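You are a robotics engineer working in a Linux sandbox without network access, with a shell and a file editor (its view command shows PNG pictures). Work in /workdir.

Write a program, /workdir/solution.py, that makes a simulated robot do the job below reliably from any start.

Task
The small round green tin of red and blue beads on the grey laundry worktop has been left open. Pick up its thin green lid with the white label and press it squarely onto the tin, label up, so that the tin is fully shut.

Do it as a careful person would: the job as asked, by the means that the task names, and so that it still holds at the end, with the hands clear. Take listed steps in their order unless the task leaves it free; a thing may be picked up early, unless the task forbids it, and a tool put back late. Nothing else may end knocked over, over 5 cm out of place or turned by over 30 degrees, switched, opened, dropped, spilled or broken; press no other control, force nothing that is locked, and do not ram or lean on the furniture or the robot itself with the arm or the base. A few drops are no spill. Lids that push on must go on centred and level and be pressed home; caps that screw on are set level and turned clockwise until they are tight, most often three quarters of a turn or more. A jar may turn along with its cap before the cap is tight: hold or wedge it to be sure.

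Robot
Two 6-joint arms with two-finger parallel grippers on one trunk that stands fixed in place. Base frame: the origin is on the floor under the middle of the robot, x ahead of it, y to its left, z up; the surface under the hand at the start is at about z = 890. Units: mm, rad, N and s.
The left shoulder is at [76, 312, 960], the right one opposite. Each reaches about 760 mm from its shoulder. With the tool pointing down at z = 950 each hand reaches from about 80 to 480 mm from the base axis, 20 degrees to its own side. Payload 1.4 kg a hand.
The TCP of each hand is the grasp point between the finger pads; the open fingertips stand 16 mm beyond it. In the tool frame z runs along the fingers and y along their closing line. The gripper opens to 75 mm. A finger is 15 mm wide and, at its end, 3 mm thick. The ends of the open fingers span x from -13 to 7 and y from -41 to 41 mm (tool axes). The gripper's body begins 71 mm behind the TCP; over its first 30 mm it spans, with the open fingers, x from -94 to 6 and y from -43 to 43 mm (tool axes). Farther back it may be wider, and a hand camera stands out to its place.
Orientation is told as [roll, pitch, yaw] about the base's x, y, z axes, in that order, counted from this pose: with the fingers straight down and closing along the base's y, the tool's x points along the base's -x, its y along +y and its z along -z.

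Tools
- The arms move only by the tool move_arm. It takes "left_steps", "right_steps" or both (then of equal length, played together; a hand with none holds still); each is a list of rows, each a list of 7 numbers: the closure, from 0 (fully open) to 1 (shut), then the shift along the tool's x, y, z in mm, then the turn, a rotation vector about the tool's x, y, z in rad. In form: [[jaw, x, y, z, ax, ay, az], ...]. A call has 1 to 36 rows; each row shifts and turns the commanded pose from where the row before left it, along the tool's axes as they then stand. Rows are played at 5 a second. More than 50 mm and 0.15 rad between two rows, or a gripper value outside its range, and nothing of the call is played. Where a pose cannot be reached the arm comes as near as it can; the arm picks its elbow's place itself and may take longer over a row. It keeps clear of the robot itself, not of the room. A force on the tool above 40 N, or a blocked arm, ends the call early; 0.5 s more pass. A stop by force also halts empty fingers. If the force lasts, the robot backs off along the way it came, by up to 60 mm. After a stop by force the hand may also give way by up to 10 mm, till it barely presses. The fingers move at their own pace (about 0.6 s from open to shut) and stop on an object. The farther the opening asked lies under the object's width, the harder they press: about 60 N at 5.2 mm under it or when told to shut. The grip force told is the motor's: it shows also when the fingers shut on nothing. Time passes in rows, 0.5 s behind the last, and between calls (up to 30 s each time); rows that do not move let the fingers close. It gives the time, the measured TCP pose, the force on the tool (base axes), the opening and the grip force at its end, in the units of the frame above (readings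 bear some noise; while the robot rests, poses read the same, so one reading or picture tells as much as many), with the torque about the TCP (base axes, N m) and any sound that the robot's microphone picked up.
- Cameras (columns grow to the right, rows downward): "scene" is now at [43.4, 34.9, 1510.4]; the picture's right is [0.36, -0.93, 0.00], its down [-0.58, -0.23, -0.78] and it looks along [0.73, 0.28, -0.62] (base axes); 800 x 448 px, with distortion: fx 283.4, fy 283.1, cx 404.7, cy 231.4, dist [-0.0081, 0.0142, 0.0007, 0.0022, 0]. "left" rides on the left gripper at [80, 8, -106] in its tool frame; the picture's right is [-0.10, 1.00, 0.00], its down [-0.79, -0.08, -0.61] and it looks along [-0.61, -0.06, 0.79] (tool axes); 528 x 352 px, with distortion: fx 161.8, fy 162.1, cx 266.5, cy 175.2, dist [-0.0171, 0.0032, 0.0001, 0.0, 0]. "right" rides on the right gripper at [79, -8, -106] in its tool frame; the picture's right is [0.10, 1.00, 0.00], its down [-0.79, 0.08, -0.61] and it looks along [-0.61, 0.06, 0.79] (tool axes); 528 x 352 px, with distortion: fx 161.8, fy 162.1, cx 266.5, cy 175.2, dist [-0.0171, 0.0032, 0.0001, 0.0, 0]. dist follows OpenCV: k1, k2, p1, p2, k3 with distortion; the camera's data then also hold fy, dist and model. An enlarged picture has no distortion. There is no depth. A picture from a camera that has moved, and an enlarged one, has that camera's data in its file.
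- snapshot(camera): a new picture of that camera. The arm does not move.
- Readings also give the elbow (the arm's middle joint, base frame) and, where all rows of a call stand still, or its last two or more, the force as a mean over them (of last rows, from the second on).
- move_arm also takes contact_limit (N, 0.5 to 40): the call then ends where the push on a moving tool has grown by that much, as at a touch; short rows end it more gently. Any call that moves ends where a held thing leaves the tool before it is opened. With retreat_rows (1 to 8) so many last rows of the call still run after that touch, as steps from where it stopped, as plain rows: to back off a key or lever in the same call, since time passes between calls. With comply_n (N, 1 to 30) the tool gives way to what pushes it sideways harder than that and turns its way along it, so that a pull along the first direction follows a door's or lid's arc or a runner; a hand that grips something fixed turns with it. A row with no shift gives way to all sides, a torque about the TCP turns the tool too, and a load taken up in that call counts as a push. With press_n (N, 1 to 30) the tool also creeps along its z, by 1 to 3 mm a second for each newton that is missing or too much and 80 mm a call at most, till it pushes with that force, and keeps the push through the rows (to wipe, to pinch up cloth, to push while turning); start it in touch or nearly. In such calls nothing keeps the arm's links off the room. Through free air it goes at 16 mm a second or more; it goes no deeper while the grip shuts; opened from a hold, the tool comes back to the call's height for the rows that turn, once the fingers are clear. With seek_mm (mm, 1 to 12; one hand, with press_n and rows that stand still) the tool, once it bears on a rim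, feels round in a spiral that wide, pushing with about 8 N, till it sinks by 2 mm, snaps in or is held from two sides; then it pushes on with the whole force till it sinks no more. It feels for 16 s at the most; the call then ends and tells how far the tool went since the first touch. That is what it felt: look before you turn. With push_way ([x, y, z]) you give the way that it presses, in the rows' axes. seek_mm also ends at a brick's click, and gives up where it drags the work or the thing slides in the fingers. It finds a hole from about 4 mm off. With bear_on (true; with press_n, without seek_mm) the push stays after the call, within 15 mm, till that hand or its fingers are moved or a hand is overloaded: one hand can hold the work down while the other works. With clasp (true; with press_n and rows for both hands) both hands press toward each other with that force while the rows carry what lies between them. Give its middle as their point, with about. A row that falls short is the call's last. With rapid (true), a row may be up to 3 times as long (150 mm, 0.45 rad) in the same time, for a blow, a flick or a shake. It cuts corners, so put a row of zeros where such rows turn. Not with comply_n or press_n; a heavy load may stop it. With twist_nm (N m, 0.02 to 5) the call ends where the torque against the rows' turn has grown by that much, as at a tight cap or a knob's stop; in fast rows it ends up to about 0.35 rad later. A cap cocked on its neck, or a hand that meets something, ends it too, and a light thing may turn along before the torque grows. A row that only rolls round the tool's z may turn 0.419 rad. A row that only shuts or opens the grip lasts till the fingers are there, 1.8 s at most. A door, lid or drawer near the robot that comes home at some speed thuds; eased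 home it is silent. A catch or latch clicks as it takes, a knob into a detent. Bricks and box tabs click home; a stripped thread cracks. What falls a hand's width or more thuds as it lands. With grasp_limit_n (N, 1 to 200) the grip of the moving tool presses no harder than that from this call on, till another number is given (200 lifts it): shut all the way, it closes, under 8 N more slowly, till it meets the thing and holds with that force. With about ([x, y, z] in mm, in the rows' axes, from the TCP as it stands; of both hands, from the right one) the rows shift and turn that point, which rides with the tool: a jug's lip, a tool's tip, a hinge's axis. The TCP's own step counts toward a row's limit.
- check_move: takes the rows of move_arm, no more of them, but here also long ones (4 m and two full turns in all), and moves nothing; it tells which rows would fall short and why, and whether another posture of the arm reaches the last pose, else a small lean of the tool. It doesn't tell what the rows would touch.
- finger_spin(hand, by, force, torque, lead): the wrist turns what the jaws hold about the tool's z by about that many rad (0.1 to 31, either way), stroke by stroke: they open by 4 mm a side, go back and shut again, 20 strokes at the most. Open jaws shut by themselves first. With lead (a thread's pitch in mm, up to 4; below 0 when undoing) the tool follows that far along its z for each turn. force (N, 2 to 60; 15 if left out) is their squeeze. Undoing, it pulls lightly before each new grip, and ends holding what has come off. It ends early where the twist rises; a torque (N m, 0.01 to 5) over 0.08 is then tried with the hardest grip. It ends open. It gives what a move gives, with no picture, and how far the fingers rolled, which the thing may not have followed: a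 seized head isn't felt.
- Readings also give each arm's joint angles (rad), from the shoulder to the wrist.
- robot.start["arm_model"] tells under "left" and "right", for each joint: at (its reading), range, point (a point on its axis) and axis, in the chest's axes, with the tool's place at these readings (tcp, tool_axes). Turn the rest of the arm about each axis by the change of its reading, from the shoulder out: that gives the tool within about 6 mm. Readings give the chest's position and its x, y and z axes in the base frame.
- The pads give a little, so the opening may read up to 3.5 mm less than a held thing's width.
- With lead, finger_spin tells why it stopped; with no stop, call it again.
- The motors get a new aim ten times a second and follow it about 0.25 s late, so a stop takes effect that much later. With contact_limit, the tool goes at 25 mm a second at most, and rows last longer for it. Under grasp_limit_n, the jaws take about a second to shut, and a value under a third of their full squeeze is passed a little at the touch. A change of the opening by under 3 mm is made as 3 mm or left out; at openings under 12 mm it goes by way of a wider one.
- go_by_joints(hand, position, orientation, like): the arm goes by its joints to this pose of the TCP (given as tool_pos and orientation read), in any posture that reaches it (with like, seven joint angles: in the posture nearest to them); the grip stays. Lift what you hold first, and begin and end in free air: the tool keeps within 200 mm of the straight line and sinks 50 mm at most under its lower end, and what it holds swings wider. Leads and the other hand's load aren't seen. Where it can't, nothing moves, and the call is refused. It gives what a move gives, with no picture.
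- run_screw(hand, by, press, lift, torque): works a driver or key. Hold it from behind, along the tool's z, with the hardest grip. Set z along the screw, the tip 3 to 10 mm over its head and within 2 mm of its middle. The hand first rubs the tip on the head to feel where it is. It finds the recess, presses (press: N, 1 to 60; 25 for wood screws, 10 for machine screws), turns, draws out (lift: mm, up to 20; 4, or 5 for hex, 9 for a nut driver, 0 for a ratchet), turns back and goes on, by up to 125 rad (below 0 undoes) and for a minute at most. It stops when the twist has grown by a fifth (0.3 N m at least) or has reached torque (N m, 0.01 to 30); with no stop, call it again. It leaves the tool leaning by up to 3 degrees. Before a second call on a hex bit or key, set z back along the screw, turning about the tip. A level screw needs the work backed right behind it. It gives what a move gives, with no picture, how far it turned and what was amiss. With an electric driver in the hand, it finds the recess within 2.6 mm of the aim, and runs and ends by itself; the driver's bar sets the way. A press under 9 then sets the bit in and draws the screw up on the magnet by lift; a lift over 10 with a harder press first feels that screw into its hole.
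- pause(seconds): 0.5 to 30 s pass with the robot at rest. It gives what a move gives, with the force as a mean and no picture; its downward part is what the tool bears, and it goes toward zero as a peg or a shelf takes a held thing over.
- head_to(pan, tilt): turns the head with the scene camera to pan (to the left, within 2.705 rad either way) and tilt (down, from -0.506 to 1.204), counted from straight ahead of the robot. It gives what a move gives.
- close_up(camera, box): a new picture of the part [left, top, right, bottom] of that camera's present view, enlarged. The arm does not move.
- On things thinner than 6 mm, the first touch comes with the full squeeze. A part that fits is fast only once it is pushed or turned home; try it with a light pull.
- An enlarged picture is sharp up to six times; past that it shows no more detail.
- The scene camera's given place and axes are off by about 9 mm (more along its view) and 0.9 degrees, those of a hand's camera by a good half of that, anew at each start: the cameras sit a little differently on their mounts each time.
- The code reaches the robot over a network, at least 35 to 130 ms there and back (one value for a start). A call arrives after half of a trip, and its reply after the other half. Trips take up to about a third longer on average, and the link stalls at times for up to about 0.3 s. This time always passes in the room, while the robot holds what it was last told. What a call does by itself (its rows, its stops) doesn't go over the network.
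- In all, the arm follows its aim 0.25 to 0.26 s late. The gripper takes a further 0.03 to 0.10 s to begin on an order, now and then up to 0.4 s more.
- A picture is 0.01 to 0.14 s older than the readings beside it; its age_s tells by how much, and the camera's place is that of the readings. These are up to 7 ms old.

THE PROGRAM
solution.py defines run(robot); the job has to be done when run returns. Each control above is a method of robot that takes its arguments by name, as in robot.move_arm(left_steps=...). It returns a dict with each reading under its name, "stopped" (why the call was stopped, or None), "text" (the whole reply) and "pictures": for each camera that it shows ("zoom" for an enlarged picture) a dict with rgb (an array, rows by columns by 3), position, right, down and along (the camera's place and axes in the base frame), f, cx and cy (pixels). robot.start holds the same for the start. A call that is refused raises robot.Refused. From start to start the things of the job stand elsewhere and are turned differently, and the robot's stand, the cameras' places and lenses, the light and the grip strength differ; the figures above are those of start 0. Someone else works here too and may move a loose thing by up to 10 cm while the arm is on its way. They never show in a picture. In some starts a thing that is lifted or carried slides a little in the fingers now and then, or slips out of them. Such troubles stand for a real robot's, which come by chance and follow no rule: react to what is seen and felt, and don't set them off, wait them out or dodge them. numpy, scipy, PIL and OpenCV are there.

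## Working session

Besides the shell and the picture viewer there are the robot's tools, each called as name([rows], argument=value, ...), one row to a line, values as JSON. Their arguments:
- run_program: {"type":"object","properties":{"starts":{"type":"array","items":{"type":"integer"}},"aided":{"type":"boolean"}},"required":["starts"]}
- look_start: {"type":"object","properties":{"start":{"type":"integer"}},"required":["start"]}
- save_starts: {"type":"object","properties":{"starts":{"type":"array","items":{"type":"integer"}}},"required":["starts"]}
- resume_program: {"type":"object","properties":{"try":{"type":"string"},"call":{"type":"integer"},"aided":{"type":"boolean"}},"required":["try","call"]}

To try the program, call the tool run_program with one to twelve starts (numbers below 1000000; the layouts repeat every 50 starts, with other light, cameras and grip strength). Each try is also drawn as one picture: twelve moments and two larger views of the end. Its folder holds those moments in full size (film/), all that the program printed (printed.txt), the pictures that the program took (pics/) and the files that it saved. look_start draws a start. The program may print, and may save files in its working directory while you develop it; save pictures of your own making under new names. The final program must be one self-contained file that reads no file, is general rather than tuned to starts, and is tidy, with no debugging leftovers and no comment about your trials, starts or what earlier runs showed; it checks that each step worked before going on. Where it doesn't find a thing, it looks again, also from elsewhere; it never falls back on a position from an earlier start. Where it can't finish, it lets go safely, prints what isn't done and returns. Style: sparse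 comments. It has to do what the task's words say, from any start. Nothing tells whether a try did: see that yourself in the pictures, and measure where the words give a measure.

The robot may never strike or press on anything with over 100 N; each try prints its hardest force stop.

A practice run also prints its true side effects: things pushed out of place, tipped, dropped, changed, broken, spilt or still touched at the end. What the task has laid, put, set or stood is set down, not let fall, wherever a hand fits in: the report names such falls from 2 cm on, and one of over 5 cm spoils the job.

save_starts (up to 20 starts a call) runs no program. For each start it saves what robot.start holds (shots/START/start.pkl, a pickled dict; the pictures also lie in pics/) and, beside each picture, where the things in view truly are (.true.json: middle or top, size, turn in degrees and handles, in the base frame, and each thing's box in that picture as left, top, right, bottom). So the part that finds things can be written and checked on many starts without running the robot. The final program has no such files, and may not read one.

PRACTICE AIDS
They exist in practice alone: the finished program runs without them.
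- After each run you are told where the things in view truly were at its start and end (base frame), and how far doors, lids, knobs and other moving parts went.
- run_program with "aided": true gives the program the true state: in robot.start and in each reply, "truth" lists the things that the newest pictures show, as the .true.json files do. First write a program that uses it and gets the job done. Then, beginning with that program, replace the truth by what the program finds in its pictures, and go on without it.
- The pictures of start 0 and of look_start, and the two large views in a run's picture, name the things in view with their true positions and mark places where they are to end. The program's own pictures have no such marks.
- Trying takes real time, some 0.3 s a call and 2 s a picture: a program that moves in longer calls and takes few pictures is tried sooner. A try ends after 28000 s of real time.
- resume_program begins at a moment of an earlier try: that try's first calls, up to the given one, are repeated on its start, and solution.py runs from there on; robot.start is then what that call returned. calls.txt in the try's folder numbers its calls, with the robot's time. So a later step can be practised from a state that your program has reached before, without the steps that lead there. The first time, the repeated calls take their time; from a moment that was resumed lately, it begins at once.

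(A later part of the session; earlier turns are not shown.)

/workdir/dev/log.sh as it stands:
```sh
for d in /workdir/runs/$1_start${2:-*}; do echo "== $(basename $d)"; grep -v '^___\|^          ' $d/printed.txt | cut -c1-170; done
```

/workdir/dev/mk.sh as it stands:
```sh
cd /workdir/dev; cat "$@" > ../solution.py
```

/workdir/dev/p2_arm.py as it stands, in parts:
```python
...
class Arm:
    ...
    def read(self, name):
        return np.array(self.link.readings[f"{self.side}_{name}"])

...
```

```bash
cd /workdir/dev; cat p2_arm.py; cat x11.py
```

```text
def fingertip(view, expected, inward, down, aside):
    """The pixel of a fingertip near the expected one, and the share of its edges that show.

    inward and down are one mm in pixels; aside is how far the finger stands from the camera sideways.
    """
    flare = 0.35 + 0.011 * aside
    outer, cap = ((-1.2 - flare, 1), (-1.2 - 8 * flare, 8)), ((-0.7, 0), (0.3, 0))
    inner, flank = ((1.65, 1.2), (2.65, 6)), ((3.05, 9), (2.9, 14))
    shade = np.log(cv2.GaussianBlur(view.light, (0, 0), 1.0) + 0.1)
    slope = np.dstack([cv2.Sobel(shade, cv2.CV_32F, 1, 0), cv2.Sobel(shade, cv2.CV_32F, 0, 1)]) / 8
    score, sides = 0, []
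    for side in (outer, inner, cap, flank):
        a, b = np.array(side) @ np.array([inward, down])
        points = np.linspace(a, b, 16)
        normal = unit((b - a)[::-1] * [1, -1])
        normal *= np.sign(normal @ (a - 8 * down))
        rising = np.pad(np.clip(slope @ normal, -0.05, 0.08), 200)
        for x, y in np.round(points).astype(int) + 200:
            score = score + rising[y:y + view.size[1], x:x + view.size[0]]
        sides.append((points, np.tile(normal, (16, 1))))
    rows, columns = np.indices(score.shape)
    score[np.hypot(columns - expected[0], rows - expected[1]) > 32 * np.linalg.norm(down)] = -np.inf
    tip = np.array(np.unravel_index(score.argmax(), score.shape)[::-1], float)
    for _ in range(3):
        shifts, agree = [], []
        for k, (points, normals) in enumerate(sides[:3]):
            offset, contrast = view.sharp_edges(tip + points, normals, 3.0)
            lean, shift = stats.siegelslopes(offset)
            dark = view.profiles(view.light, tip + points, normals, [-3])[:, 0] < 0.5
            agree.append(np.mean(dark & (contrast > 10) & (abs(offset - shift - lean * np.arange(16)) < 0.8)))
            shifts.append(shift + 8 * lean * (k == 2))
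            points += normals * lean * np.arange(16)[:, None] * (k < 2)
        tip += np.linalg.lstsq(np.array([n[0] for _, n in sides[:3]]) * [[1], [1], [3]],
                               np.array(shifts) * [1, 1, 3], rcond=None)[0]
    return tip, min(agree)


def mount_from_tips(view, told):
    """The camera's pose on the tool as the open fingertips show it, or None."""
    mount = told
    for _ in range(2):
        expected = view.project(apply(inverse(mount), OPEN_TIPS))
        across = (expected[1] - expected[0]) / TIP_SPAN
        found, shares = zip(*(
            fingertip(view, pixel, -side * across, across[::-1] * [-1, 1], TIP_SPAN / 2 - side * mount.p[1])
            for pixel, side in zip(expected, (-1, 1))))
        rays = unit(view.ray(found))
        normal = unit(np.cross(*rays))
        closing = unit(told.R[1] - normal * (normal @ told.R[1]))
        depths = np.linalg.lstsq(np.c_[-rays[0], rays[1]], closing * TIP_SPAN, rcond=None)[0]
        R = told.R @ aligning(closing, told.R[1])
        mount = Pose(R, TIP - R @ (depths @ rays) / 2)
        if angle(closing, told.R[1]) > 0.05 or np.linalg.norm(mount.p - told.p) > 40:
            return None
    return mount if min(shares) > 0.55 else None


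# ---------------------------------------------------------------- moving

VERBOSE = False  # dbg
TOOL_DOWN = np.diag([-1.0, 1.0, -1.0])
JOINTS = [0, 1, 3, 4, 5, 6]
SHOULDER = np.eye(6)[1]
SLACK = np.array([0.004, 0.011, 0.007, 0.006, 0.006, 0.005])
STIFFNESS = np.array([80.0, 80.0, 80.0, 10.0, 10.0, 10.0])
STRAIGHTEST = 0.56
STROKES = (17, 22, 26, 30, 36)


class Trouble(Exception):
    """A step that did not work."""


def leaning(pitch, yaw):
    """Fingers leaning forward by pitch, heading along yaw, closing level."""
    return turn(UP * yaw) @ turn([0, -pitch, 0]) @ TOOL_DOWN


def heading(yaw):
    return np.array([np.cos(yaw), np.sin(yaw), 0.0])


def tips_at(point, pitch, yaw):
    R = leaning(pitch, yaw)
    return Pose(R, point - R @ TIP)


class Link:
    """The robot's calls, with the newest readings and whether a snap has been heard."""

    def __init__(self, robot):
        self.robot, self.readings, self.snapped = robot, dict(robot.start), False

    def call(self, name, **arguments):
        try:
            reply = getattr(self.robot, name)(**arguments)
        except self.robot.Refused as refusal:
            raise Trouble(f"{name} was refused: {refusal}")
        self.readings.update(reply)
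        self.snapped |= any(line.startswith("heard") and "snap" in line for line in reply["text"].splitlines())
        for line in reply["text"].splitlines():  # dbg
            if name in ("move_arm", "pause", "go_by_joints") and not line.startswith(("left", "right", "chest", "head", "clock", "picture", "stops so far")): print("   #", self.readings["clock"], line[:200])  # dbg
        return reply

    def true(self, yaw):  # dbg
        things = self.readings.get("truth") or []  # dbg
        things = things["things"] if isinstance(things, dict) else things  # dbg
        at = {k: np.array(t["centre"]) for t in things for k in ("lid", "tin") if t["name"].endswith(k)}  # dbg
        return f"TRUE {(turn(-UP * yaw) @ (at['tin'] - at['lid'] + 11.5 * UP)).round(1)}" if len(at) == 2 else ""  # dbg

    def picture(self, camera, box=None):
        if box is None:
            return View(self.call("snapshot", camera=camera)["pictures"][camera])
        return View(self.call("close_up", camera=camera, box=box)["pictures"]["zoom"])


def box_around(pixels, room, size):
    """A box of the picture's shape that holds the pixels, enlarged by the factor room."""
    low, high = pixels.min(0), pixels.max(0)
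    half = size / 2 * np.clip(room * ((high - low) / size).max(), 1 / 6, 1)
    middle = np.clip((low + high) / 2, half, size - half)
    return [int(round(x)) for x in (*(middle - half), *(middle + half))]


class Arm:
    """One arm. Its poses are the readings, corrected for the tilt that its camera has seen."""

    def __init__(self, link, side):
        self.link, self.side = link, side
        start = link.robot.start
        model = start["arm_model"][side]
        chest = Pose(np.array(start["chest axes"], float).T, np.array(start["chest position"]))
        self.q0 = np.array(model["at"])[JOINTS]
        self.low, self.high = np.array(model["range"])[JOINTS].T
        self.low[2] = 0.3
        self.points = apply(chest, np.array(model["point"])[JOINTS])
        self.axes = unit(np.array(model["axis"])[JOINTS]) @ chest.R.T
        self.tool0 = chain(chest, Pose(turn(rotvec(np.array(model["tool_axes"]).T)), np.array(model["tcp"])))
        self.tilt = np.eye(3)
        self.jaw = 0.0
        self.aim = self.reading()
        self.lag_up, self.lag_down = SLACK.copy(), -SLACK
        self.wide = View(start["pictures"][side])
        self.mount = self.told_mount = chain(inverse(self.reading()), self.wide.camera)
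        self.mounts, self.calibrated = [], False

    def read(self, name):
        return np.array(self.link.readings[f"{self.side}_{name}"])

    def reading(self):
        return Pose(Rotation.from_euler("xyz", self.read("orientation")).as_matrix() @ TOOL_DOWN,
                    self.read("tool_pos"))

    def pose(self):
        reading = self.reading()
        return Pose(reading.R @ self.tilt, reading.p)

    def as_read(self, pose):
        return Pose(pose.R @ self.tilt.T, pose.p)

    def camera(self):
        return chain(self.pose(), self.mount)

    def bearing(self, point):
        return np.arctan2(*(point - self.points[0])[1::-1])

    def distance(self, point):
        return np.hypot(*(point - self.points[0])[:2])

    def forward(self, q):
        """The tool's pose at these joint angles, and its Jacobian."""
        link, axes, points = Pose(np.eye(3), np.zeros(3)), [], []
        for axis, point, change in zip(self.axes, self.points, q - self.q0):
            axes.append(link.R @ axis)
            points.append(apply(link, point))
            R = turn(axis * change)
            link = chain(link, Pose(R, point - R @ point))
        tool = chain(link, self.tool0)
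        return tool, np.c_[np.cross(axes, tool.p - np.array(points)), axes].T

    def solve(self, pose):
        """Joint angles for a pose as read, and how far they miss it."""
        q = self.read("joint angles")[JOINTS]
        weight = np.array([1, 1, 1, 200, 200, 200.0])
        for _ in range(30):
            tool, J = self.forward(q)
            miss = np.r_[pose.p - tool.p, rotvec(pose.R @ tool.R.T)] * weight
            if np.linalg.norm(miss) < 0.01:
                break
            J = J * weight[:, None]
            step = np.linalg.solve(J.T @ J + 10 * np.eye(6), J.T @ miss)
            q = np.clip(q + step / max(1, abs(step).max() / 0.3), self.low, self.high)
        return q, np.linalg.norm(miss)

    def joints(self):
        return self.solve(self.reading())[0]

    def joints_for(self, pose):
        """Joint angles for the pose, or None where it would take too straight an elbow."""
        q, miss = self.solve(self.as_read(pose))
        return q if miss < 3 and q[2] > STRAIGHTEST else None

    def pose_at(self, q):
        pose = self.forward(q)[0]
        return Pose(pose.R @ self.tilt, pose.p)

    def velocities(self, point):
        """How each joint moves a point of the tool."""
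        J = self.forward(self.joints())[1]
        return J[:3] + np.cross(J[3:].T, self.pose().R @ point).T

    def play(self, aims, **options):
        """Send commanded poses, one a row."""
        for first in range(0, len(aims), 36):
            rows = []
            for pose in aims[first:first + 36]:
                step, self.aim = chain(inverse(self.aim), pose), pose
                rows.append([float(x) for x in (self.jaw, *step.p, *rotvec(step.R))])
            try:
                stopped = self.link.call("move_arm", **{f"{self.side}_steps": rows}, **options)["stopped"]
            except Trouble as refusal:
                stopped = refusal
            if stopped:
                self.reset_aim()
                raise Trouble(f"the {self.side} arm did not finish a move ({stopped})")

    def reset_aim(self):
        """Make the command known again, where the arm stands, after the robot has changed it."""
        self.aim = self.reading()
        with suppress(Trouble):
            self.link.call("go_by_joints", hand=self.side, position=self.read("tool_pos").tolist(),
                           orientation=self.read("orientation").tolist(), like=self.read("joint angles").tolist())

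    def glide(self, q, speed=20.0, **options):
        """Take the command along a straight line to these joint angles, starting and ending gently."""
        start, aim = self.aim, self.forward(q)[0]
        shift, spin = aim.p - start.p, rotvec(aim.R @ start.R.T)
        rows = int(np.ceil(1.6 * max(np.linalg.norm(shift) / speed, np.linalg.norm(spin) / 0.1, 0.1)))
        shares = (1 - np.cos(np.pi * np.arange(1, rows + 1) / rows)) / 2
        self.play([Pose(turn(spin * s) @ start.R, start.p + shift * s) for s in shares], **options)

    def rest(self):
        for _ in range(6):
            before = self.read("tool_pos")
            self.link.call("pause", seconds=0.5)
            if np.linalg.norm(self.read("tool_pos") - before) < 0.5:
                return

    def grip(self, jaw, **options):
        self.jaw = jaw
        self.play([self.aim], **options)

    def neutral(self):
        """The command under which no joint pulls either way."""
        return self.joints() + (self.lag_up + self.lag_down) / 2

    def step(self, change, speed=20.0):
        """Move the joints through free air, each led by the lag that its friction has shown."""
        before, start = self.joints(), self.reading()
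        lead = np.sign(change) * (self.lag_up - self.lag_down) / 2
        aim = self.neutral() + change + lead
        self.glide(aim, speed)
        if np.linalg.norm(self.reading().p - start.p) > 6:
            self.rest()
        after = self.joints()
        lag = aim - after
        if VERBOSE: print("      step want", (change * 1000).round().astype(int), "got", ((after - before) * 1000).round().astype(int), "lag", (lag * 1000).round().astype(int), "q", after[1:4].round(2), "mid", ((self.lag_up + self.lag_down) * 500).round().astype(int), "half", ((self.lag_up - self.lag_down) * 500).round().astype(int))  # dbg
        stuck = (after - before) * np.sign(change) < 0.3 * abs(change)
        for lags, way in ((self.lag_up, 1), (self.lag_down, -1)):
            shown = np.where(stuck, lags + way * 0.2 * SLACK, 0.4 * lags + 0.6 * lag)
            lags[:] = np.where(change * way > 0, np.clip(shown, -4 * SLACK, 4 * SLACK), lags)
        self.lag_up = np.maximum(self.lag_up, self.lag_down + 0.5 * SLACK)

    def go(self, pose, above=0.0, within=5.0, rounds=2, speed=20.0):
        """Go to the pose, or so many mm above it on the shoulder's arc."""
        goal = self.joints_for(pose)
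        if goal is None:
            raise Trouble(f"a pose is out of the {self.side} arm's reach")
        goal = goal - SHOULDER * above / self.distance(pose.p)
        for _ in range(rounds):
            gap = chain(inverse(self.reading()), self.forward(goal)[0])
            if np.linalg.norm(gap.p) < within and np.linalg.norm(rotvec(gap.R)) < 0.02:
                return
            change = goal - self.joints()
            self.step(change * (abs(change) > 0.002), speed)

    def lift(self, by):
        """Raise the hand by the shoulder alone."""
        goal = self.pose().p[2] + by
        for _ in range(3):
            left = goal - self.pose().p[2]
            if left > 0.15 * abs(by) + 3:
                self.step(SHOULDER * left / self.velocities(TIP)[2, 1])

    def hover(self, goal, point, height, travel, tolerance):
        """Whether the shoulder alone would now bring the tool down on the goal; if not, make one move to that end.

        Small moves end at the given height above the goal, long ones go at the travel height.
        """
        target, J = apply(goal, point), self.velocities(point)
        gap = target - apply(self.pose(), point)
        landing = self.pose_at(self.joints() + SHOULDER * gap[2] / J[2, 1])
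        miss = np.linalg.norm((target - apply(landing, point))[:2])
        askew = np.linalg.norm(rotvec(landing.R @ goal.R.T))
        print("    hover", (turn(-UP * self.bearing(target)) @ (target - apply(landing, point)))[:2].round(1), "h", round(-gap[2], 1), "askew", np.degrees(askew).round(1), "sh", round(find.share, 2), "elbow", self.joints()[2].round(2), "gap", (turn(-UP * self.bearing(target)) @ gap).round(1), self.link.true(self.bearing(target)))  # dbg
        if miss < tolerance and askew < 0.035 and 3 < -gap[2] < height + 10:
            return True
        if miss > 25:
            self.lift(gap[2] + travel)
            self.go(goal, travel, rounds=1)
        elif -gap[2] < 3:
            self.lift(gap[2] + height)
        elif miss > 5 or askew > 0.03 or -gap[2] > height + 10:
            self.go(goal, height + 3, within=2, rounds=1)
        else:
            change = np.linalg.solve(J[:, :3], gap) + SHOULDER[:3] * height / J[2, 1]
            self.step(np.r_[change * (abs(change) > [0.0007, 0.006, 0.0018]), 0, 0, 0])
        return False

    def sink(self, point, depth):
        """Lower the point by the shoulder alone; friction keeps the other joints where they are."""
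        command = self.neutral() + SHOULDER * ((self.lag_up - self.lag_down) / 2 - depth / self.velocities(point)[2, 1])
        self.glide(command, 8)
        return command

    def press(self, point):
        """Press the point down in strokes, each harder than the last, till something snaps.

        The joints are soft, so the command has to run far ahead in each of them for the hand to keep its pose.
        Where the wrist would give too much, the push leans a little along the fingers.
        """
        rise = (1 - np.cos(np.linspace(0, np.pi, 15)[1:])) / 2
        outward = unit(self.pose().R[:, 2] * [1, 1, 0])
        neutral, J = self.neutral(), self.velocities(point) / 1000 / STIFFNESS
        for newtons in STROKES:
            leads = [newtons * (lean * outward - UP) @ J for lean in (0, 0.05, 0.1, 0.15)]
            lead = next((lead for lead in leads if abs(lead).max() < 0.33), leads[-1])
            with suppress(Trouble):
                self.play([self.forward(neutral + s * lead)[0] for s in np.r_[rise, [1] * 4, rise[::-1], 0, 0]])
            print("      press", newtons, "lead", lead.round(2), "dq", ((self.joints() - neutral) * 1000).round().astype(int), self.link.snapped)  # dbg
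            if self.link.snapped:
                break
        return self.link.snapped

    def calibrate(self):
        """Measure where the camera really sits, till two pictures agree."""
        tips = self.wide.project(apply(inverse(self.mount), OPEN_TIPS)) + [0, 8]
        view = self.link.picture(self.side, box_around(tips, 1.6 if self.mounts else 2.1, self.wide.size))
        mount = mount_from_tips(view, self.told_mount)
        print("  mount", mount and np.round(mount.p - self.told_mount.p, 1))  # dbg
        if mount:
            self.mount = mount
            self.calibrated = any(np.linalg.norm(mount.p - earlier) < 1.2 for earlier in self.mounts)
            self.mounts.append(mount.p)

    def view_of(self, room=1.35, **things):
        """A close-up of the lid, the tin or both, as they are expected to lie."""
        points = np.vstack([apply(chain(inverse(self.camera()), pose), BODIES[kind]) for kind, pose in things.items()])
        points[:, 2] = np.maximum(points[:, 2], 20)
        return self.link.picture(self.side, box_around(self.wide.project(points), room, self.wide.size))

    def measure(self, view, kind, near=None, cover=None):
        camera = self.camera()
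        near, cover = (pose and chain(inverse(camera), pose) for pose in (near, cover))
        seen = find(view, kind, near.R[:, 2] if near else camera.R.T @ UP, near, cover)
        import pickle; self.link.n = getattr(self.link, "n", 0) + 1  # dbg
        pickle.dump(dict(picture={k: (cv2.imencode(".png", v)[1] if k == "rgb" else v) for k, v in view.picture.items()}, kind=kind, near=near and tuple(near), cover=cover and tuple(cover), seen=seen and tuple(seen), share=find.share, camera=tuple(camera), jaw=self.jaw, truth=self.link.readings.get("truth"), clock=self.link.readings["clock"], mount=tuple(self.mount)), open(f"m{self.link.n:03d}.pkl", "wb"))  # dbg
        return seen and chain(camera, seen)

    def look(self, kind, near, cover=None):
        return self.measure(self.view_of(1.6, **{kind: near}), kind, near, cover)

    def search(self, kind, cover=None):
        """Find the lid or the tin anywhere in the hand camera's view."""
        for outline in OUTLINES[kind](self.link.picture(self.side))[:3]:
            box = box_around(outline, 3.0 if kind == "lid" else 2.4, self.wide.size)
            seen = self.measure(self.link.picture(self.side, box), kind, None, cover)
            if seen:
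                return seen
        return None

    def level_by(self, thing, *others):
        """Correct the tool's tilt so that the thing lies level; returns the corrected poses."""
        before = self.pose()
        tilt = self.reading().R.T @ aligning(thing.R[:, 2], UP) @ before.R
        if np.linalg.norm(rotvec(tilt)) < 0.16:
            self.tilt = tilt
        change = chain(self.pose(), inverse(before))
        return [pose and chain(change, pose) for pose in (thing, *others)]

_put_on = Job.put_on
OFFS = {283.4:(0,38), 349.8:(-30,-20), 283.6:(28,-25), 299.3:(0,-36), 373.0:(18,0), 290.5:(-38,0), 380.2:(0,30), 293.0:(25,0), 361.4:(35, 20), 374.8:(0,-45), 347.7:(-20,35), 314.8:(-10,-58)}
def put_on(self):
    if getattr(self, "dropped", False):
        return _put_on(self)
    self.dropped = True
    arm = self.arm
    self.carry_to(self.tin.p)
    self.align(0)
    off = OFFS[self.link.robot.start["pictures"]["scene"]["f"]]
    print("DROP", off)
    self.carry_to(self.tin.p + turn(UP * arm.bearing(self.tin.p)) @ (*off, 0), within=2)
    arm.grip(0.0)
    raise Trouble("test drop")
Job.put_on = put_on
```

```bash
cd /workdir/dev; cat p1_vision.py
```

```text
"""Pick up the green lid and press it onto the tin of beads.

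Lengths are in mm. A pose is a pair (rotation matrix, position). The lid's and
the tin's own frames have their origin in the middle of their top face, z up.
"""
from collections import namedtuple
from contextlib import suppress

import cv2
import numpy as np
from scipy import ndimage, stats
from scipy.spatial.transform import Rotation

TABLE_Z = 890.0
LID_R, LID_H = 30.0, 5.0
TIN_R, TIN_H = 28.0, 18.0
FACETS = 20
LABEL = np.array([20.05, 8.08])
UP = np.array([0.0, 0.0, 1.0])
TIP, TIP_SPAN = np.array([6.5, 0.0, 15.0]), 77.5
OPEN_TIPS = TIP + np.outer([-0.5, 0.5], [0, TIP_SPAN, 0])

Pose = namedtuple("Pose", "R p")


def turn(vector):
    return cv2.Rodrigues(np.asarray(vector, float))[0]


def rotvec(R):
    return Rotation.from_matrix(R).as_rotvec()


def unit(v):
    return v / (np.linalg.norm(v, axis=-1, keepdims=True) + 1e-12)


def angle(a, b):
    return np.arctan2(np.linalg.norm(np.cross(a, b)), a @ b)


def aligning(a, b):
    """The shortest rotation that takes direction a to direction b."""
    return turn(unit(np.cross(a, b)) * angle(a, b))


def chain(a, b):
    return Pose(a.R @ b.R, a.R @ b.p + a.p)


def inverse(a):
    return Pose(a.R.T, -a.R.T @ a.p)


def apply(a, points):
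    return points @ a.R.T + a.p


def ring(radius, z, n=FACETS):
    a = np.arange(n) * 2 * np.pi / n
    return np.c_[radius * np.cos(a), radius * np.sin(a), np.full(n, z)]


def bevelled(radius, height, bevel):
    """The top and the wall, without the dark underside."""
    return np.vstack([ring(radius - bevel, 0), ring(radius, -bevel), ring(radius, bevel - height)])


BODIES = {"lid": bevelled(LID_R, LID_H, 1.25), "tin": bevelled(TIN_R, TIN_H, 1.45)}
BEADS = ring(26.25, 0.05, 60)
LABEL_CORNERS = np.c_[np.array([[1, 1], [-1, 1], [-1, -1], [1, -1]]) * LABEL, np.full(4, 0.25)]


# ---------------------------------------------------------------- seeing

class View:
    """One picture with its colour classes; 3D points are in the camera's frame."""

    def __init__(self, picture):
        self.picture = picture  # dbg
        rgb = picture["rgb"].astype(np.float32)
        self.size = np.array(rgb.shape[1::-1])
        self.f = np.array([picture["f"], picture.get("fy", picture["f"])])
        self.centre = np.array([picture["cx"], picture["cy"]])
        axes = np.c_[picture["right"], picture["down"], picture["along"]]
        self.camera = Pose(turn(rotvec(axes)), np.array(picture["position"], float))
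        soft = cv2.GaussianBlur(rgb, (0, 0), 0.9)
        few = soft[::4, ::4].reshape(-1, 3)
        grey = few[(np.ptp(few, axis=1) < 0.09 * few.sum(1)) & (few.sum(1) > 170)]
        white = np.median(grey, axis=0) if len(grey) > 50 else np.full(3, 128.0)
        gain = (white.mean() / white).astype(np.float32)
        self.rgb = rgb * gain
        r, g, b = np.moveaxis(soft * gain, 2, 0)
        total = r + g + b + 25
        self.light = (r + g + b) / np.float32(white.sum())
        self.green = np.minimum(g - 0.6 * r - 0.4 * b, 3 * (g - np.maximum(r, b))) / total
        self.teal = (b - r) / total
        self.bead = (np.maximum(r, b) - g - 3 * np.maximum(g - b - 3, 0)) / total

    def project(self, points):
        return points[..., :2] / points[..., 2:] * self.f + self.centre

    def ray(self, pixels):
        xy = (np.asarray(pixels, float) - self.centre) / self.f
        return np.concatenate([xy, np.ones_like(xy[..., :1])], axis=-1)

    def at_height(self, ray, z):
        """The point of the base frame where the ray comes down to that height."""
        ray = self.camera.R @ unit(ray)
        return self.camera.p + ray * (z - self.camera.p[2]) / min(ray[2], -1e-3)

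    def inside(self, pixels, margin=0):
        return np.all((pixels >= margin) & (pixels <= self.size - 1 - margin), axis=-1)

    def profiles(self, image, pixels, normals, offsets):
        at = (pixels[:, None] + normals[:, None] * np.asarray(offsets)[None, :, None]).astype(np.float32)
        return cv2.remap(np.asarray(image, np.float32), at[..., 0], at[..., 1], cv2.INTER_LINEAR,
                         borderMode=cv2.BORDER_REPLICATE)

    def mask(self, kind):
        if kind == "beads":
            return self.bead > 0.06
        green = (self.green > 0.035) & (self.teal < 0.13)
        if kind == "green":
            return green
        if kind == "black":
            return (self.light < 0.3) & ~green & (self.bead < 0.06)
        return ~green & (self.bead < 0.06)

    def class_edges(self, mask, pixels, normals, reach):
        """Offsets along the normals at which the mask is left, and whether it is."""
        offsets = np.arange(-reach - 3, reach + 3.1)
        rows = self.profiles(mask, pixels, normals, offsets)
        step = rows[:, :-5] + rows[:, 1:-4] + rows[:, 2:-3] - rows[:, 3:-2] - rows[:, 4:-1] - rows[:, 5:]
        where = offsets[2:-3] + 0.5
        best = (step - abs(where) / reach).argmax(1)
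        return where[best], step[np.arange(len(rows)), best] > 1.5

    def sharp_edges(self, pixels, normals, reach=2.0, hue_only=False):
        """Sub-pixel offsets of the steepest change of colour, and its size."""
        offsets = np.arange(-reach - 1.5, reach + 1.6, 0.5)
        along = normals[:, ::-1] * [1, -1]
        rows = sum(self.profiles(self.rgb, pixels + k * along, normals, offsets) for k in (-1, 0, 1)) / 3
        rows = np.where(np.reshape(hue_only, (-1, 1, 1)), rows @ np.array([[-0.6], [1.0], [-0.4]]), rows)
        change = rows[:, :3].mean(1) - rows[:, -3:].mean(1)
        slope = -ndimage.gaussian_filter1d((rows * unit(change)[:, None]).sum(2), 1.3, axis=1, order=1)
        i = slope[:, 3:-3].argmax(1) + 3
        a, b, c = (slope[np.arange(len(i)), i + k] for k in (-1, 0, 1))
        shift = np.clip((a - c) / np.minimum(a - 2 * b + c, -1e-6), -2, 2)
        return offsets[i] + 0.25 * shift, np.linalg.norm(change, axis=1)


def blobs(mask, least):
    found = cv2.findContours(mask.astype(np.uint8), cv2.RETR_LIST, cv2.CHAIN_APPROX_NONE)[0]
    found = [c for c in found if -cv2.contourArea(c, True) >= least]
    return sorted(found, key=cv2.contourArea, reverse=True)[:40]


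def filled(view, outline, grow=0):
    image = np.zeros(view.size[::-1], np.uint8)
    hull = cv2.convexHull(np.round(outline).astype(np.int32))
    cv2.fillConvexPoly(image, hull, 1)
    if grow:
        cv2.polylines(image, [hull], True, 1, 2 * int(grow))
    return image > 0


def label_outlines(view):
    """Pale patches with green around them."""
    green = view.mask("green")
    within = np.zeros_like(green)
    for outline in blobs(green, 20):
        within |= filled(view, outline)
    pale = ndimage.binary_erosion(within) & view.mask("pale")
    found = []
    for outline in blobs(ndimage.binary_opening(pale, np.ones((2, 2))), 4):
        patch = filled(view, outline)
        around = filled(view, outline, max(2, 0.06 * np.sqrt(patch.sum()))) & ~patch
        if green[around].mean() > 0.6 and np.percentile(view.light[patch], 70) > 1.2 * np.median(view.light[around]):
            found.append(outline[:, 0].astype(float))
    return found


def bead_outlines(view):
    """Patches of red and blue beside some green."""
    green = view.mask("green")
    found = []
    for outline in blobs(view.mask("beads"), 12):
        patch = filled(view, outline)
        tint = view.teal[patch]
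        around = filled(view, outline, max(3, 0.15 * np.sqrt(patch.sum()))) & ~patch
        if tint.min() < -0.1 and tint.max() > -0.02 and np.ptp(tint) > 0.15 and green[around].mean() > 0.04:
            found.append(outline[:, 0].astype(float))
    return found


OUTLINES = {"lid": label_outlines, "tin": bead_outlines}


def silhouette(view, pose, body, spacing=3.0):
    """Evenly spread points of a convex body's outline, and their outward normals in the picture."""
    pixels = view.project(apply(pose, body))
    order = cv2.convexHull(pixels.astype(np.float32), returnPoints=False)[:, 0]
    a, b = order, np.roll(order, -1)
    sides = pixels[b] - pixels[a]
    lengths = np.linalg.norm(sides, axis=1)
    ends = np.cumsum(lengths)
    along = np.linspace(0, ends[-1], int(np.clip(ends[-1] / spacing, 24, 320)), endpoint=False) + 0.5
    i = np.minimum(np.searchsorted(ends, along), len(ends) - 1)
    share = (1 - (ends[i] - along) / np.maximum(lengths[i], 1e-9))[:, None]
    return body[a[i]] * (1 - share) + body[b[i]] * share, unit(sides[i] @ np.array([[0, -1], [1, 0]]))


def track(view, pose, kind, up, hidden, reaches):
    """Fit the lid or the tin to the picture's edges. Returns the share of edges that agree, and the pose.

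    up is the expected normal and hidden marks covered pixels. Each of the reaches is one pass that
    seeks the edges so many pixels away; 0 is a sub-pixel pass.
    """
    green, black = view.mask("green"), view.mask("black")
    body = BODIES[kind]
    parts = [(body, green, "near"), (body[FACETS:2 * FACETS], green, "crease")]
    if kind == "lid":
        # Seen at a low angle, the lid's top mirrors the room and loses its colour.
        parts += [(LABEL_CORNERS, ~green & ~black, "all"), (body, green | black, "far"), (body[:FACETS], green, "crease")]
    else:
        parts += [(BEADS, view.mask("beads") | black, "all")]
    for reach in reaches:
        if not 60 < pose.p[2] < LID_R * view.f[0] / 30:
            return 0.0, pose
        eye = inverse(pose).p
        samples = []
        for part, mask, which in parts:
            if reach and which == "crease":
                continue
            P, n = silhouette(view, pose, part)
            px = view.project(apply(pose, P))
            facing = unit(P[:, :2]) @ unit(eye[:2]) - np.hypot(*P.T[:2]) / np.hypot(*eye[:2])
            clear = {"all": True, "far": facing < -0.3, "near": facing >= -0.3, "crease": facing > 0}[which]
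            clear &= view.inside(px, 4) & (view.profiles(hidden, px, n, [-3, 0, 3]).max(1) < 0.5)
            foot = P[:, 2] < body[-1, 2] + 0.01
            wall = (P[:, 2] < body[FACETS, 2] - 0.01) & ~foot
            if reach:
                offset, found = view.class_edges(mask, px, n, reach)
            else:
                offset, contrast = view.sharp_edges(px, n, hue_only=foot)
                beside = [-3, 3] if which == "crease" else [-5, -3, -2]
                found = (contrast > 8) & (view.profiles(mask, px, n, beside).max(1) > 0.5)
            backed = view.profiles(black, px, n, [3, 6]).min(1) > 0.5
            weight = np.select([wall, foot], [0.15, 0.4], 1.0) * clear
            samples.append((P, n, px + n * offset[:, None], weight * (found & ~backed), weight * (1 - 0.6 * backed)))
        P, n, edge, weight, expected = map(np.concatenate, zip(*samples))
        if np.count_nonzero(weight) < 20:
            return 0.0, pose
        prior = np.array([0.02, 0.02, 0.02, 60, 60, 1e4 if reach and kind == "tin" else 1])
        for _ in range(4):
            X = apply(pose, P)
            miss = ((edge - view.project(X)) * n).sum(1)
            pull = n * view.f / X[:, 2:]
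            pull = np.c_[pull, -(pull * X[:, :2]).sum(1) / X[:, 2]]
            J = np.c_[pull, np.cross(P, pull @ pose.R)]
            root = np.sqrt(weight) / (1 + (miss / max(0.5 * reach, 0.6)) ** 2)
            lean = np.r_[0, 0, 0, np.cross(UP, pose.R.T @ up)]
            step = np.linalg.lstsq(np.vstack([J * root[:, None], np.diag(prior)]),
                                   np.r_[miss * root, prior * lean], rcond=None)[0]
            pose = Pose(pose.R @ turn(step[3:]), pose.p + step[:3])
    return (weight * (abs(miss) < 1.2)).sum() / expected.sum(), pose


def lid_guesses(view, up, hidden):
    """Poses that put the label's corners on those of a pale patch."""
    guesses = []
    for outline in label_outlines(view)[:2]:
        hull = cv2.convexHull(outline.astype(np.float32))
        quads = (cv2.approxPolyDP(hull, slack * cv2.arcLength(hull, True), True)[:, 0]
                 for slack in np.arange(0.01, 0.12, 0.005))
        for quad in [q for q in quads if len(q) == 4][:1]:
            for order in ([3, 2, 1, 0], [0, 3, 2, 1]):
                _, turns, shifts, _ = cv2.solvePnPGeneric(LABEL_CORNERS, view.ray(quad[order])[:, :2].copy(),
                                                          np.eye(3), None, flags=cv2.SOLVEPNP_IPPE)
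                guesses += [Pose(turn(r.ravel()), t.ravel()) for r, t in zip(turns, shifts) if np.isfinite(r).all()]
    return sorted((g for g in guesses if angle(g.R[:, 2], up) < 1.0), key=lambda g: angle(g.R[:, 2], up))[:3]


def tin_guesses(view, up, hidden):
    """Poses that put the beads' edge, or the tin's foot, on the near side of a patch as wide as it."""
    whole = ndimage.binary_closing(view.mask("green") | view.mask("beads"), iterations=2) & ~hidden
    rims = [(outline, BEADS[0, 0], 0) for outline in bead_outlines(view)[:1]]
    rims += [(outline[:, 0], TIN_R - 0.5, -BODIES["tin"][-1, 2]) for outline in blobs(whole, 600)[:2]]
    guesses = []
    for outline, radius, depth in rims:
        rays = unit(view.ray(outline))
        across = unit(np.cross(rays.mean(0), up))
        ahead = np.cross(up, across)
        sideways = rays @ across
        distance = 2 * radius / np.ptp(sideways)
        nearest = rays[np.arctan2(rays @ up, rays @ ahead).argmin()]
        nearest = unit(nearest + across * ((sideways.min() + sideways.max()) / 2 - nearest @ across))
        rim = nearest * (distance - radius * nearest @ ahead - 0.5 * depth * nearest @ up)
        guesses.append(Pose(aligning(UP, up), rim + radius * ahead + depth * up))
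    return guesses


def find(view, kind, up, guess=None, cover=None):
    """The pose of the lid or the tin in the camera's frame, or None. cover is the pose of a lid in front."""
    hidden = np.zeros(view.size[::-1], bool)
    if cover:
        hidden = filled(view, view.project(apply(cover, BODIES["lid"])), 3)
    fits = [track(view, guess, kind, up, hidden, (0, 0, 0, 0))] if guess else []
    starts = ([guess] if guess else []) + (lid_guesses if kind == "lid" else tin_guesses)(view, up, hidden)
    tilted = [(start, start.R[:, 2]) for start in starts if angle(start.R[:, 2], up) > 0.12]
    for start, normal in [(start, up) for start in starts] + tilted:
        _, rough = track(view, start, kind, normal, hidden, (16, 8, 5, 3))
        for spin in [0] if kind == "lid" else np.arange(3) * 2 * np.pi / (3 * FACETS):
            fits.append(track(view, Pose(rough.R @ turn(UP * spin), rough.p), kind, normal, hidden, (0, 0, 0, 0)))
        if max(share for share, _ in fits) > 0.75:
            break
    share, pose = max(fits, key=lambda fit: fit[0], default=(0, None))
    find.share = share  # dbg
    return pose if share > (0.4 if guess and kind == "lid" else 0.5) else None
```

```bash
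cd /workdir/dev; ls ../runs | tail -20; sh log.sh 039 6 | grep -v hover | cut -c1-200 | head -80
```

```text
033_start4
033_start5
033_start6
033_start7
033_start8
033_start9
034_start7
035_start13
036_start7
037_start7
038_start0
038_start3
038_start4
038_start6
038_start8
038_start9
039_start3
039_start4
039_start6
039_start8
== 039_start6
  scene lid [507.  27. 895.] 1.0 0.86
  scene tin [637.  25. 908.] 0.0 0.93
  mount [ 3.2 -4.2  1.7]
  mount [ 3.2 -4.2  1.6]
  plan left [47.  0.] lid [514.  11. 899.] tin [643.  -2. 911.]
   down tip-lid [ 2.5  0.8 -1. ] n [0.1 0.1] z 905.8 sh 0.87 w 67.0 0.0 F [-5.4  2.8  0.2]
   down tip-lid [ 1.6  0.8 -3.9] n [0.  0.1] z 905.7 sh 0.79 w 67.0 0.1 F [-0.6  1.   1.7]
   down tip-lid [ 1.6  0.8 -3.9] n [0.  0.1] z 905.6 sh 0.82 w 67.0 0.0 F [-3.3  1.3  2.2]
   hold tip-lid [ 1.8 -0.1 -4. ] n [0.  0.1] z 905.5 sh 0.73 w 58.8 34.5
   hold tip-lid [ 1.9 -0.1 -3.9] n [-2.5  0.1] z 932.2 sh 0.67 w 58.8 34.5
   lean 0.0 pitch 47.3 tin [648.  14. 922.]
DROP (0, 30)
Starting over: test drop.
  scene lid [664.  73. 905.] 19.0 0.91
  scene tin [637.  25. 908.] 1.0 0.92
  shove [668.  47. 905.] [ 0.93 -0.37  0.  ] tin [639.   0. 910.] 51.0
   tin shift [ 4. 10.  8.]
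   beside lid [ 1.  0. -0.] [-7.4  2.6  2.3]
   shoved [ 1. -0.  1.] [-9.6  4.2  1.4]
  scene lid [722.  52. 895.] 1.0 0.86
  scene tin [637.  25. 908.] 0.0 0.92
Starting over: the lid is out of the left arm's reach.
  scene lid [722.  52. 895.] 1.0 0.87
  scene tin [637.  25. 908.] 0.0 0.91
Starting over: the lid is out of reach.
  scene lid [722.  52. 895.] 1.0 0.87
  scene tin [637.  25. 908.] 0.0 0.92
Starting over: the lid is out of the left arm's reach.
  scene lid [722.  52. 895.] 1.0 0.86
  scene tin [637.  25. 908.] 0.0 0.92
Starting over: the lid is out of reach.
  scene lid [722.  52. 895.] 1.0 0.86
  scene tin [637.  25. 908.] 0.0 0.92
Starting over: the lid is out of the left arm's reach.
  scene lid [722.  52. 895.] 1.0 0.85
  scene tin [637.  25. 908.] 0.0 0.91
Starting over: the lid is out of reach.
  scene lid [722.  52. 895.] 1.0 0.87
  scene tin [637.  25. 908.] 0.0 0.91
Starting over: the lid is out of the left arm's reach.
Not done: the lid could not be pressed home on the tin.
```

```bash
cd /workdir/dev; sh mk.sh p1_vision.py p2_arm.py p3_job.py; python -c "import ast;ast.parse(open('../solution.py').read())"; cat brief.sh
```

```text
for d in /workdir/runs/$1_start*; do f=$d/printed.txt; echo "$(basename $d) plan[$(grep '  plan' $f | awk '{printf "%s %s%s ", $2,$3,$4}')] hov $(grep -c hover $f) down $(grep -c 'down tip' $f) land[$(grep landed $f | sed 's/.*landed //; s/ TRUE.*//' | tr '\n' ' ')] press[$(grep '  press' $f | awk '{printf "%s ", $2}')] $(grep 'seated?' $f | tail -1 | cut -c12-60)"; grep 'Starting\|While\|Not done\|not seen\|no tips\|Error\|on already\|  shove \|DROP\|   #\|drawn' $f | grep -v 'heard: snap' | cut -c1-140; done
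```

run_program(starts=[59,60,61,62,63,64,65,66,67,68,69,70])

```text
start 59: the program ran to its end; ended at 108 s after 111 calls; force stops 0; side effects: none; picture: runs/040_start59/film.png
truly, at the start (base frame, mm): small notions tin middle [515.0, 1.0, 899.0], turned -136.0 degrees; thimble middle [517.0, -200.0, 900.0], turned 90.0 degrees; sock middle [547.0, 395.0, 895.0], its own corners (two of the hem, then the upper outer ends) [[699.0, 513.0, 899.0], [497.0, 470.0, 892.0], [432.0, 232.0, 893.0], [511.0, 218.0, 894.0]], the middle of its top edge [576.0, 438.0, 892.0], 100% lying open; notions tin lid middle [470.0, 70.0, 892.0], turned 90.0 degrees; washing machine power button middle [304.0, -250.0, 760.0], slid to -0.0 (shut 0.0, open 2.0); washing machine start button middle [304.0, -355.0, 760.0], slid to -0.0 (shut 0.0, open 2.0); laundry capsule middle [795.0, -183.0, 898.0], turned 151.0 degrees; washing machine soap drawer middle [387.0, 86.0, 770.0], slid to 0.0 (shut 0.0, open 200.0); laundry capsule middle [793.0, -122.0, 899.0], turned 131.0 degrees; washing machine program dial middle [296.0, -95.0, 776.0], turned to -0.0 degrees (shut 0.0, open 315.0); laundry capsule middle [800.0, -57.0, 898.0], turned 111.0 degrees; laundry capsule middle [793.0, 0.0, 899.0], turned 90.0 degrees
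truly, at the end (base frame, mm): small notions tin middle [583.0, -70.0, 899.0], turned -134.0 degrees; sock middle [547.0, 395.0, 895.0], its own corners (two of the hem, then the upper outer ends) [[699.0, 513.0, 899.0], [497.0, 470.0, 892.0], [432.0, 232.0, 893.0], [511.0, 218.0, 894.0]], the middle of its top edge [576.0, 438.0, 892.0], 100% lying open; thimble middle [517.0, -200.0, 900.0], turned 90.0 degrees; washing machine start button middle [304.0, -355.0, 760.0], slid to -0.0 (shut 0.0, open 2.0); washing machine power button middle [304.0, -250.0, 760.0], slid to -0.0 (shut 0.0, open 2.0); washing machine program dial middle [296.0, -95.0, 776.0], turned to -0.0 degrees (shut 0.0, open 315.0); notions tin lid middle [583.0, -70.0, 911.0], turned 71.0 degrees; washing machine soap drawer middle [387.0, 86.0, 770.0], slid to 0.0 (shut 0.0, open 200.0)
truly, parts that move: washing machine power button slides from 0 (shut) to 2 (open) mm: -0 at the start, -0 to -0 on the way, -0 at the end; washing machine start button slides from 0 (shut) to 2 (open) mm: -0 at the start, -0 to -0 on the way, -0 at the end; washing machine soap drawer slides from 0 (shut) to 200 (open) mm: 0 at the start, 0 to 0 on the way, 0 at the end; washing machine program dial turns from 0 (shut) to 315 (open) degrees: -0 at the start, -0 to -0 on the way, -0 at the end; washer water valve turns from 0 (shut) to 90 (open) degrees: 0 at the start, 0 to 0 on the way, 0 at the end
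8
The lid has snapped home and the tin is shut.
                                                                                                                                                                                                                                                                                                                                                                                                                                                                                                                                                                                                                                                                                                                                                                                                                                                                                                                                                                                                                                                                                                                                                                                                                                                                                                                                                                                                                                                                                                                                                                                                                                                                                                                                                                                                                                                                                                                                                                                                                                                                                                                                                                                                                                                                                                                                                                                                                                                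                                                                                                  .

start 60: the program ran to its end; ended at 71 s after 55 calls; force stops 0; side effects: none; picture: runs/040_start60/film.png
truly, at the start (base frame, mm): small notions tin middle [562.0, -101.0, 899.0], turned -164.0 degrees; thimble middle [517.0, -250.0, 900.0], turned 90.0 degrees; sock middle [547.0, 345.0, 895.0], its own corners (two of the hem, then the upper outer ends) [[699.0, 463.0, 899.0], [497.0, 420.0, 892.0], [432.0, 182.0, 893.0], [511.0, 168.0, 894.0]], the middle of its top edge [576.0, 388.0, 892.0], 100% lying open; washing machine power button middle [304.0, -300.0, 760.0], slid to -0.0 (shut 0.0, open 2.0); laundry capsule middle [795.0, -233.0, 898.0], turned 151.0 degrees; notions tin lid middle [470.0, 20.0, 892.0], turned 90.0 degrees; washing machine start button middle [304.0, -405.0, 760.0], slid to -0.0 (shut 0.0, open 2.0); laundry capsule middle [793.0, -172.0, 899.0], turned 131.0 degrees; washing machine program dial middle [296.0, -145.0, 776.0], turned to -0.0 degrees (shut 0.0, open 315.0); washing machine soap drawer middle [387.0, 36.0, 770.0], slid to 0.0 (shut 0.0, open 200.0); laundry capsule middle [800.0, -107.0, 898.0], turned 111.0 degrees; laundry capsule middle [793.0, -50.0, 899.0], turned 90.0 degrees
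truly, at the end (base frame, mm): small notions tin middle [563.0, -101.0, 899.0], turned -163.0 degrees; thimble middle [517.0, -250.0, 900.0], turned 90.0 degrees; sock middle [547.0, 345.0, 895.0], its own corners (two of the hem, then the upper outer ends) [[699.0, 463.0, 899.0], [497.0, 420.0, 892.0], [432.0, 182.0, 893.0], [511.0, 168.0, 894.0]], the middle of its top edge [576.0, 388.0, 892.0], 100% lying open; washing machine power button middle [304.0, -300.0, 760.0], slid to -0.0 (shut 0.0, open 2.0); washing machine start button middle [304.0, -405.0, 760.0], slid to -0.0 (shut 0.0, open 2.0); notions tin lid middle [563.0, -101.0, 911.0], turned 71.0 degrees; washing machine program dial middle [296.0, -145.0, 776.0], turned to -0.0 degrees (shut 0.0, open 315.0); washing machine soap drawer middle [387.0, 36.0, 770.0], slid to 0.0 (shut 0.0, open 200.0)
truly, parts that move: washing machine power button slides from 0 (shut) to 2 (open) mm: -0 at the start, -0 to -0 on the way, -0 at the end; washing machine start button slides from 0 (shut) to 2 (open) mm: -0 at the start, -0 to -0 on the way, -0 at the end; washing machine program dial turns from 0 (shut) to 315 (open) degrees: -0 at the start, -0 to -0 on the way, -0 at the end; washing machine soap drawer slides from 0 (shut) to 200 (open) mm: 0 at the start, 0 to 0 on the way, 0 at the end; washer water valve turns from 0 (shut) to 90 (open) degrees: 0 at the start, 0 to 0 on the way, 0 at the end
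9
The lid has snapped home and the tin is shut.
                                                                                                                                                                                                                                                                                                                                                                                                                                                                                                                                                                                                                                                                                                                                                                                                                                                                                                                                                                                                                                                                                                                                                                                                                                                                                                                                                                                                                                                                                                                                                                                                                                                                                                                                                                                                                                                                                                                                                                                                                                                                                                                                                                                                                                                                                                                                                                                                                                                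                                                                                                  .

start 61: the program ran to its end; ended at 74 s after 69 calls; force stops 0; side effects: none; picture: runs/040_start61/film.png
truly, at the start (base frame, mm): small notions tin middle [626.0, 26.0, 899.0], turned -41.0 degrees; thimble middle [517.0, -200.0, 900.0], turned 90.0 degrees; sock middle [547.0, 395.0, 895.0], its own corners (two of the hem, then the upper outer ends) [[699.0, 513.0, 899.0], [497.0, 470.0, 892.0], [432.0, 232.0, 893.0], [511.0, 218.0, 894.0]], the middle of its top edge [576.0, 438.0, 892.0], 100% lying open; notions tin lid middle [470.0, 70.0, 892.0], turned 90.0 degrees; washing machine power button middle [304.0, -250.0, 760.0], slid to -0.0 (shut 0.0, open 2.0); washing machine start button middle [304.0, -355.0, 760.0], slid to -0.0 (shut 0.0, open 2.0); washing machine soap drawer middle [387.0, 86.0, 770.0], slid to 0.0 (shut 0.0, open 200.0); laundry capsule middle [795.0, -183.0, 898.0], turned 151.0 degrees; laundry capsule middle [793.0, -122.0, 899.0], turned 131.0 degrees; washing machine program dial middle [296.0, -95.0, 776.0], turned to -0.0 degrees (shut 0.0, open 315.0); laundry capsule middle [800.0, -57.0, 898.0], turned 111.0 degrees; laundry capsule middle [793.0, 0.0, 899.0], turned 90.0 degrees
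truly, at the end (base frame, mm): small notions tin middle [626.0, 25.0, 899.0], turned -41.0 degrees; thimble middle [517.0, -200.0, 900.0], turned 90.0 degrees; sock middle [547.0, 395.0, 895.0], its own corners (two of the hem, then the upper outer ends) [[699.0, 513.0, 899.0], [497.0, 470.0, 892.0], [432.0, 232.0, 893.0], [511.0, 218.0, 894.0]], the middle of its top edge [576.0, 438.0, 892.0], 100% lying open; washing machine power button middle [304.0, -250.0, 760.0], slid to -0.0 (shut 0.0, open 2.0); washing machine start button middle [304.0, -355.0, 760.0], slid to -0.0 (shut 0.0, open 2.0); laundry capsule middle [795.0, -183.0, 898.0], turned 151.0 degrees; notions tin lid middle [626.0, 25.0, 911.0], turned 93.0 degrees; laundry capsule middle [793.0, -122.0, 899.0], turned 131.0 degrees; washing machine soap drawer middle [387.0, 86.0, 770.0], slid to 0.0 (shut 0.0, open 200.0); washing machine program dial middle [296.0, -95.0, 776.0], turned to -0.0 degrees (shut 0.0, open 315.0); laundry capsule middle [800.0, -57.0, 898.0], turned 111.0 degrees; laundry capsule middle [793.0, 0.0, 899.0], turned 90.0 degrees
truly, parts that move: washing machine power button slides from 0 (shut) to 2 (open) mm: -0 at the start, -0 to -0 on the way, -0 at the end; washing machine start button slides from 0 (shut) to 2 (open) mm: -0 at the start, -0 to -0 on the way, -0 at the end; washing machine soap drawer slides from 0 (shut) to 200 (open) mm: 0 at the start, 0 to 0 on the way, 0 at the end; washing machine program dial turns from 0 (shut) to 315 (open) degrees: -0 at the start, -0 to -0 on the way, -0 at the end; washer water valve turns from 0 (shut) to 90 (open) degrees: 0 at the start, 0 to 0 on the way, 0 at the end
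7
The lid has snapped home and the tin is shut.
                                                                                                                                                                                                                                                                                                                                                                                                                                                                                                                                                                                                                                                                                                                                                                                                                                                                                                                                                                                                                                                                                                                                                                                                                                                                                                                                                                                                                                                                                                                                                                                                                                                                                                                                                                                                                                                                                                                                                                                                                                                                                                                                                                                                                                                                                                                                                                                                                                                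                                                                                                  .

start 62: the program ran to its end; ended at 105 s after 86 calls; force stops 0; side effects: none; picture: runs/040_start62/film.png
truly, at the start (base frame, mm): small notions tin middle [535.0, -66.0, 899.0], turned -35.0 degrees; washing machine power button middle [454.0, -300.0, 760.0], slid to -0.0 (shut 0.0, open 2.0); washing machine start button middle [454.0, -405.0, 760.0], slid to -0.0 (shut 0.0, open 2.0); washing machine program dial middle [446.0, -145.0, 776.0], turned to -0.0 degrees (shut 0.0, open 315.0); thimble middle [667.0, -250.0, 900.0], turned 90.0 degrees; sock middle [697.0, 345.0, 895.0], its own corners (two of the hem, then the upper outer ends) [[849.0, 463.0, 899.0], [647.0, 420.0, 892.0], [582.0, 182.0, 893.0], [661.0, 168.0, 894.0]], the middle of its top edge [726.0, 388.0, 892.0], 100% lying open; washing machine soap drawer middle [537.0, 36.0, 770.0], slid to 0.0 (shut 0.0, open 200.0); notions tin lid middle [620.0, 20.0, 892.0], turned 90.0 degrees; right laundry door middle [477.0, 425.0, 476.0], turned to 0.0 degrees (shut 0.0, open 90.0)
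truly, at the end (base frame, mm): small notions tin middle [532.0, -64.0, 899.0], turned -34.0 degrees; washing machine power button middle [454.0, -300.0, 760.0], slid to -0.0 (shut 0.0, open 2.0); washing machine start button middle [454.0, -405.0, 760.0], slid to -0.0 (shut 0.0, open 2.0); washing machine program dial middle [446.0, -145.0, 776.0], turned to -0.0 degrees (shut 0.0, open 315.0); notions tin lid middle [532.0, -64.0, 911.0], turned 78.0 degrees; thimble middle [667.0, -250.0, 900.0], turned 90.0 degrees; sock middle [697.0, 345.0, 895.0], its own corners (two of the hem, then the upper outer ends) [[849.0, 463.0, 899.0], [647.0, 420.0, 892.0], [582.0, 182.0, 893.0], [661.0, 168.0, 894.0]], the middle of its top edge [726.0, 388.0, 892.0], 100% lying open; washing machine soap drawer middle [537.0, 36.0, 770.0], slid to 0.0 (shut 0.0, open 200.0)
truly, parts that move: washing machine power button slides from 0 (shut) to 2 (open) mm: -0 at the start, -0 to -0 on the way, -0 at the end; washing machine start button slides from 0 (shut) to 2 (open) mm: -0 at the start, -0 to -0 on the way, -0 at the end; washing machine program dial turns from 0 (shut) to 315 (open) degrees: -0 at the start, -0 to -0 on the way, -0 at the end; washing machine soap drawer slides from 0 (shut) to 200 (open) mm: 0 at the start, 0 to 0 on the way, 0 at the end; right laundry door turns from 0 (shut) to 90 (open) degrees: 0 at the start, 0 to 0 on the way, 0 at the end; washer water valve turns from 0 (shut) to 90 (open) degrees: 0 at the start, 0 to 0 on the way, 0 at the end
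9
The lid has snapped home and the tin is shut.
                                                                                                                                                                                                                                                                                                                                                                                                                                                                                                                                                                                                                                                                                                                                                                                                                                                                                                                                                                                                                                                                                                                                                                                                                                                                                                                                                                                                                                                                                                                                                                                                                                                                                                                                                                                                                                                                                                                                                                                                                                                                                                                                                                                                                                                                                                                                                                                                                                                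                                                                                                  .

start 63: the program ran to its end; ended at 186 s after 161 calls; force stops 0; side effects: tin beads was pushed out of place; picture: runs/040_start63/film.png
truly, at the start (base frame, mm): small notions tin middle [641.0, -37.0, 899.0], turned 71.0 degrees; washing machine power button middle [404.0, -350.0, 760.0], slid to -0.0 (shut 0.0, open 2.0); washing machine program dial middle [396.0, -195.0, 776.0], turned to -0.0 degrees (shut 0.0, open 315.0); washing machine start button middle [404.0, -455.0, 760.0], slid to -0.0 (shut 0.0, open 2.0); thimble middle [617.0, -300.0, 900.0], turned 90.0 degrees; sock middle [647.0, 295.0, 895.0], its own corners (two of the hem, then the upper outer ends) [[799.0, 413.0, 899.0], [597.0, 370.0, 892.0], [532.0, 132.0, 893.0], [611.0, 118.0, 894.0]], the middle of its top edge [676.0, 338.0, 892.0], 100% lying open; washing machine soap drawer middle [487.0, -14.0, 770.0], slid to 0.0 (shut 0.0, open 200.0); notions tin lid middle [570.0, -30.0, 892.0], turned 90.0 degrees; right laundry door middle [427.0, 375.0, 476.0], turned to 0.0 degrees (shut 0.0, open 90.0)
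truly, at the end (base frame, mm): small notions tin middle [634.0, 65.0, 899.0], turned 74.0 degrees; washing machine power button middle [404.0, -350.0, 760.0], slid to -0.0 (shut 0.0, open 2.0); thimble middle [617.0, -300.0, 900.0], turned 90.0 degrees; washing machine program dial middle [396.0, -195.0, 776.0], turned to -0.0 degrees (shut 0.0, open 315.0); sock middle [647.0, 295.0, 895.0], its own corners (two of the hem, then the upper outer ends) [[799.0, 413.0, 899.0], [597.0, 370.0, 892.0], [532.0, 132.0, 893.0], [611.0, 118.0, 894.0]], the middle of its top edge [676.0, 338.0, 892.0], 100% lying open; washing machine start button middle [404.0, -455.0, 760.0], slid to -0.0 (shut 0.0, open 2.0); notions tin lid middle [634.0, 65.0, 911.0], turned 105.0 degrees; washing machine soap drawer middle [487.0, -14.0, 770.0], slid to 0.0 (shut 0.0, open 200.0)
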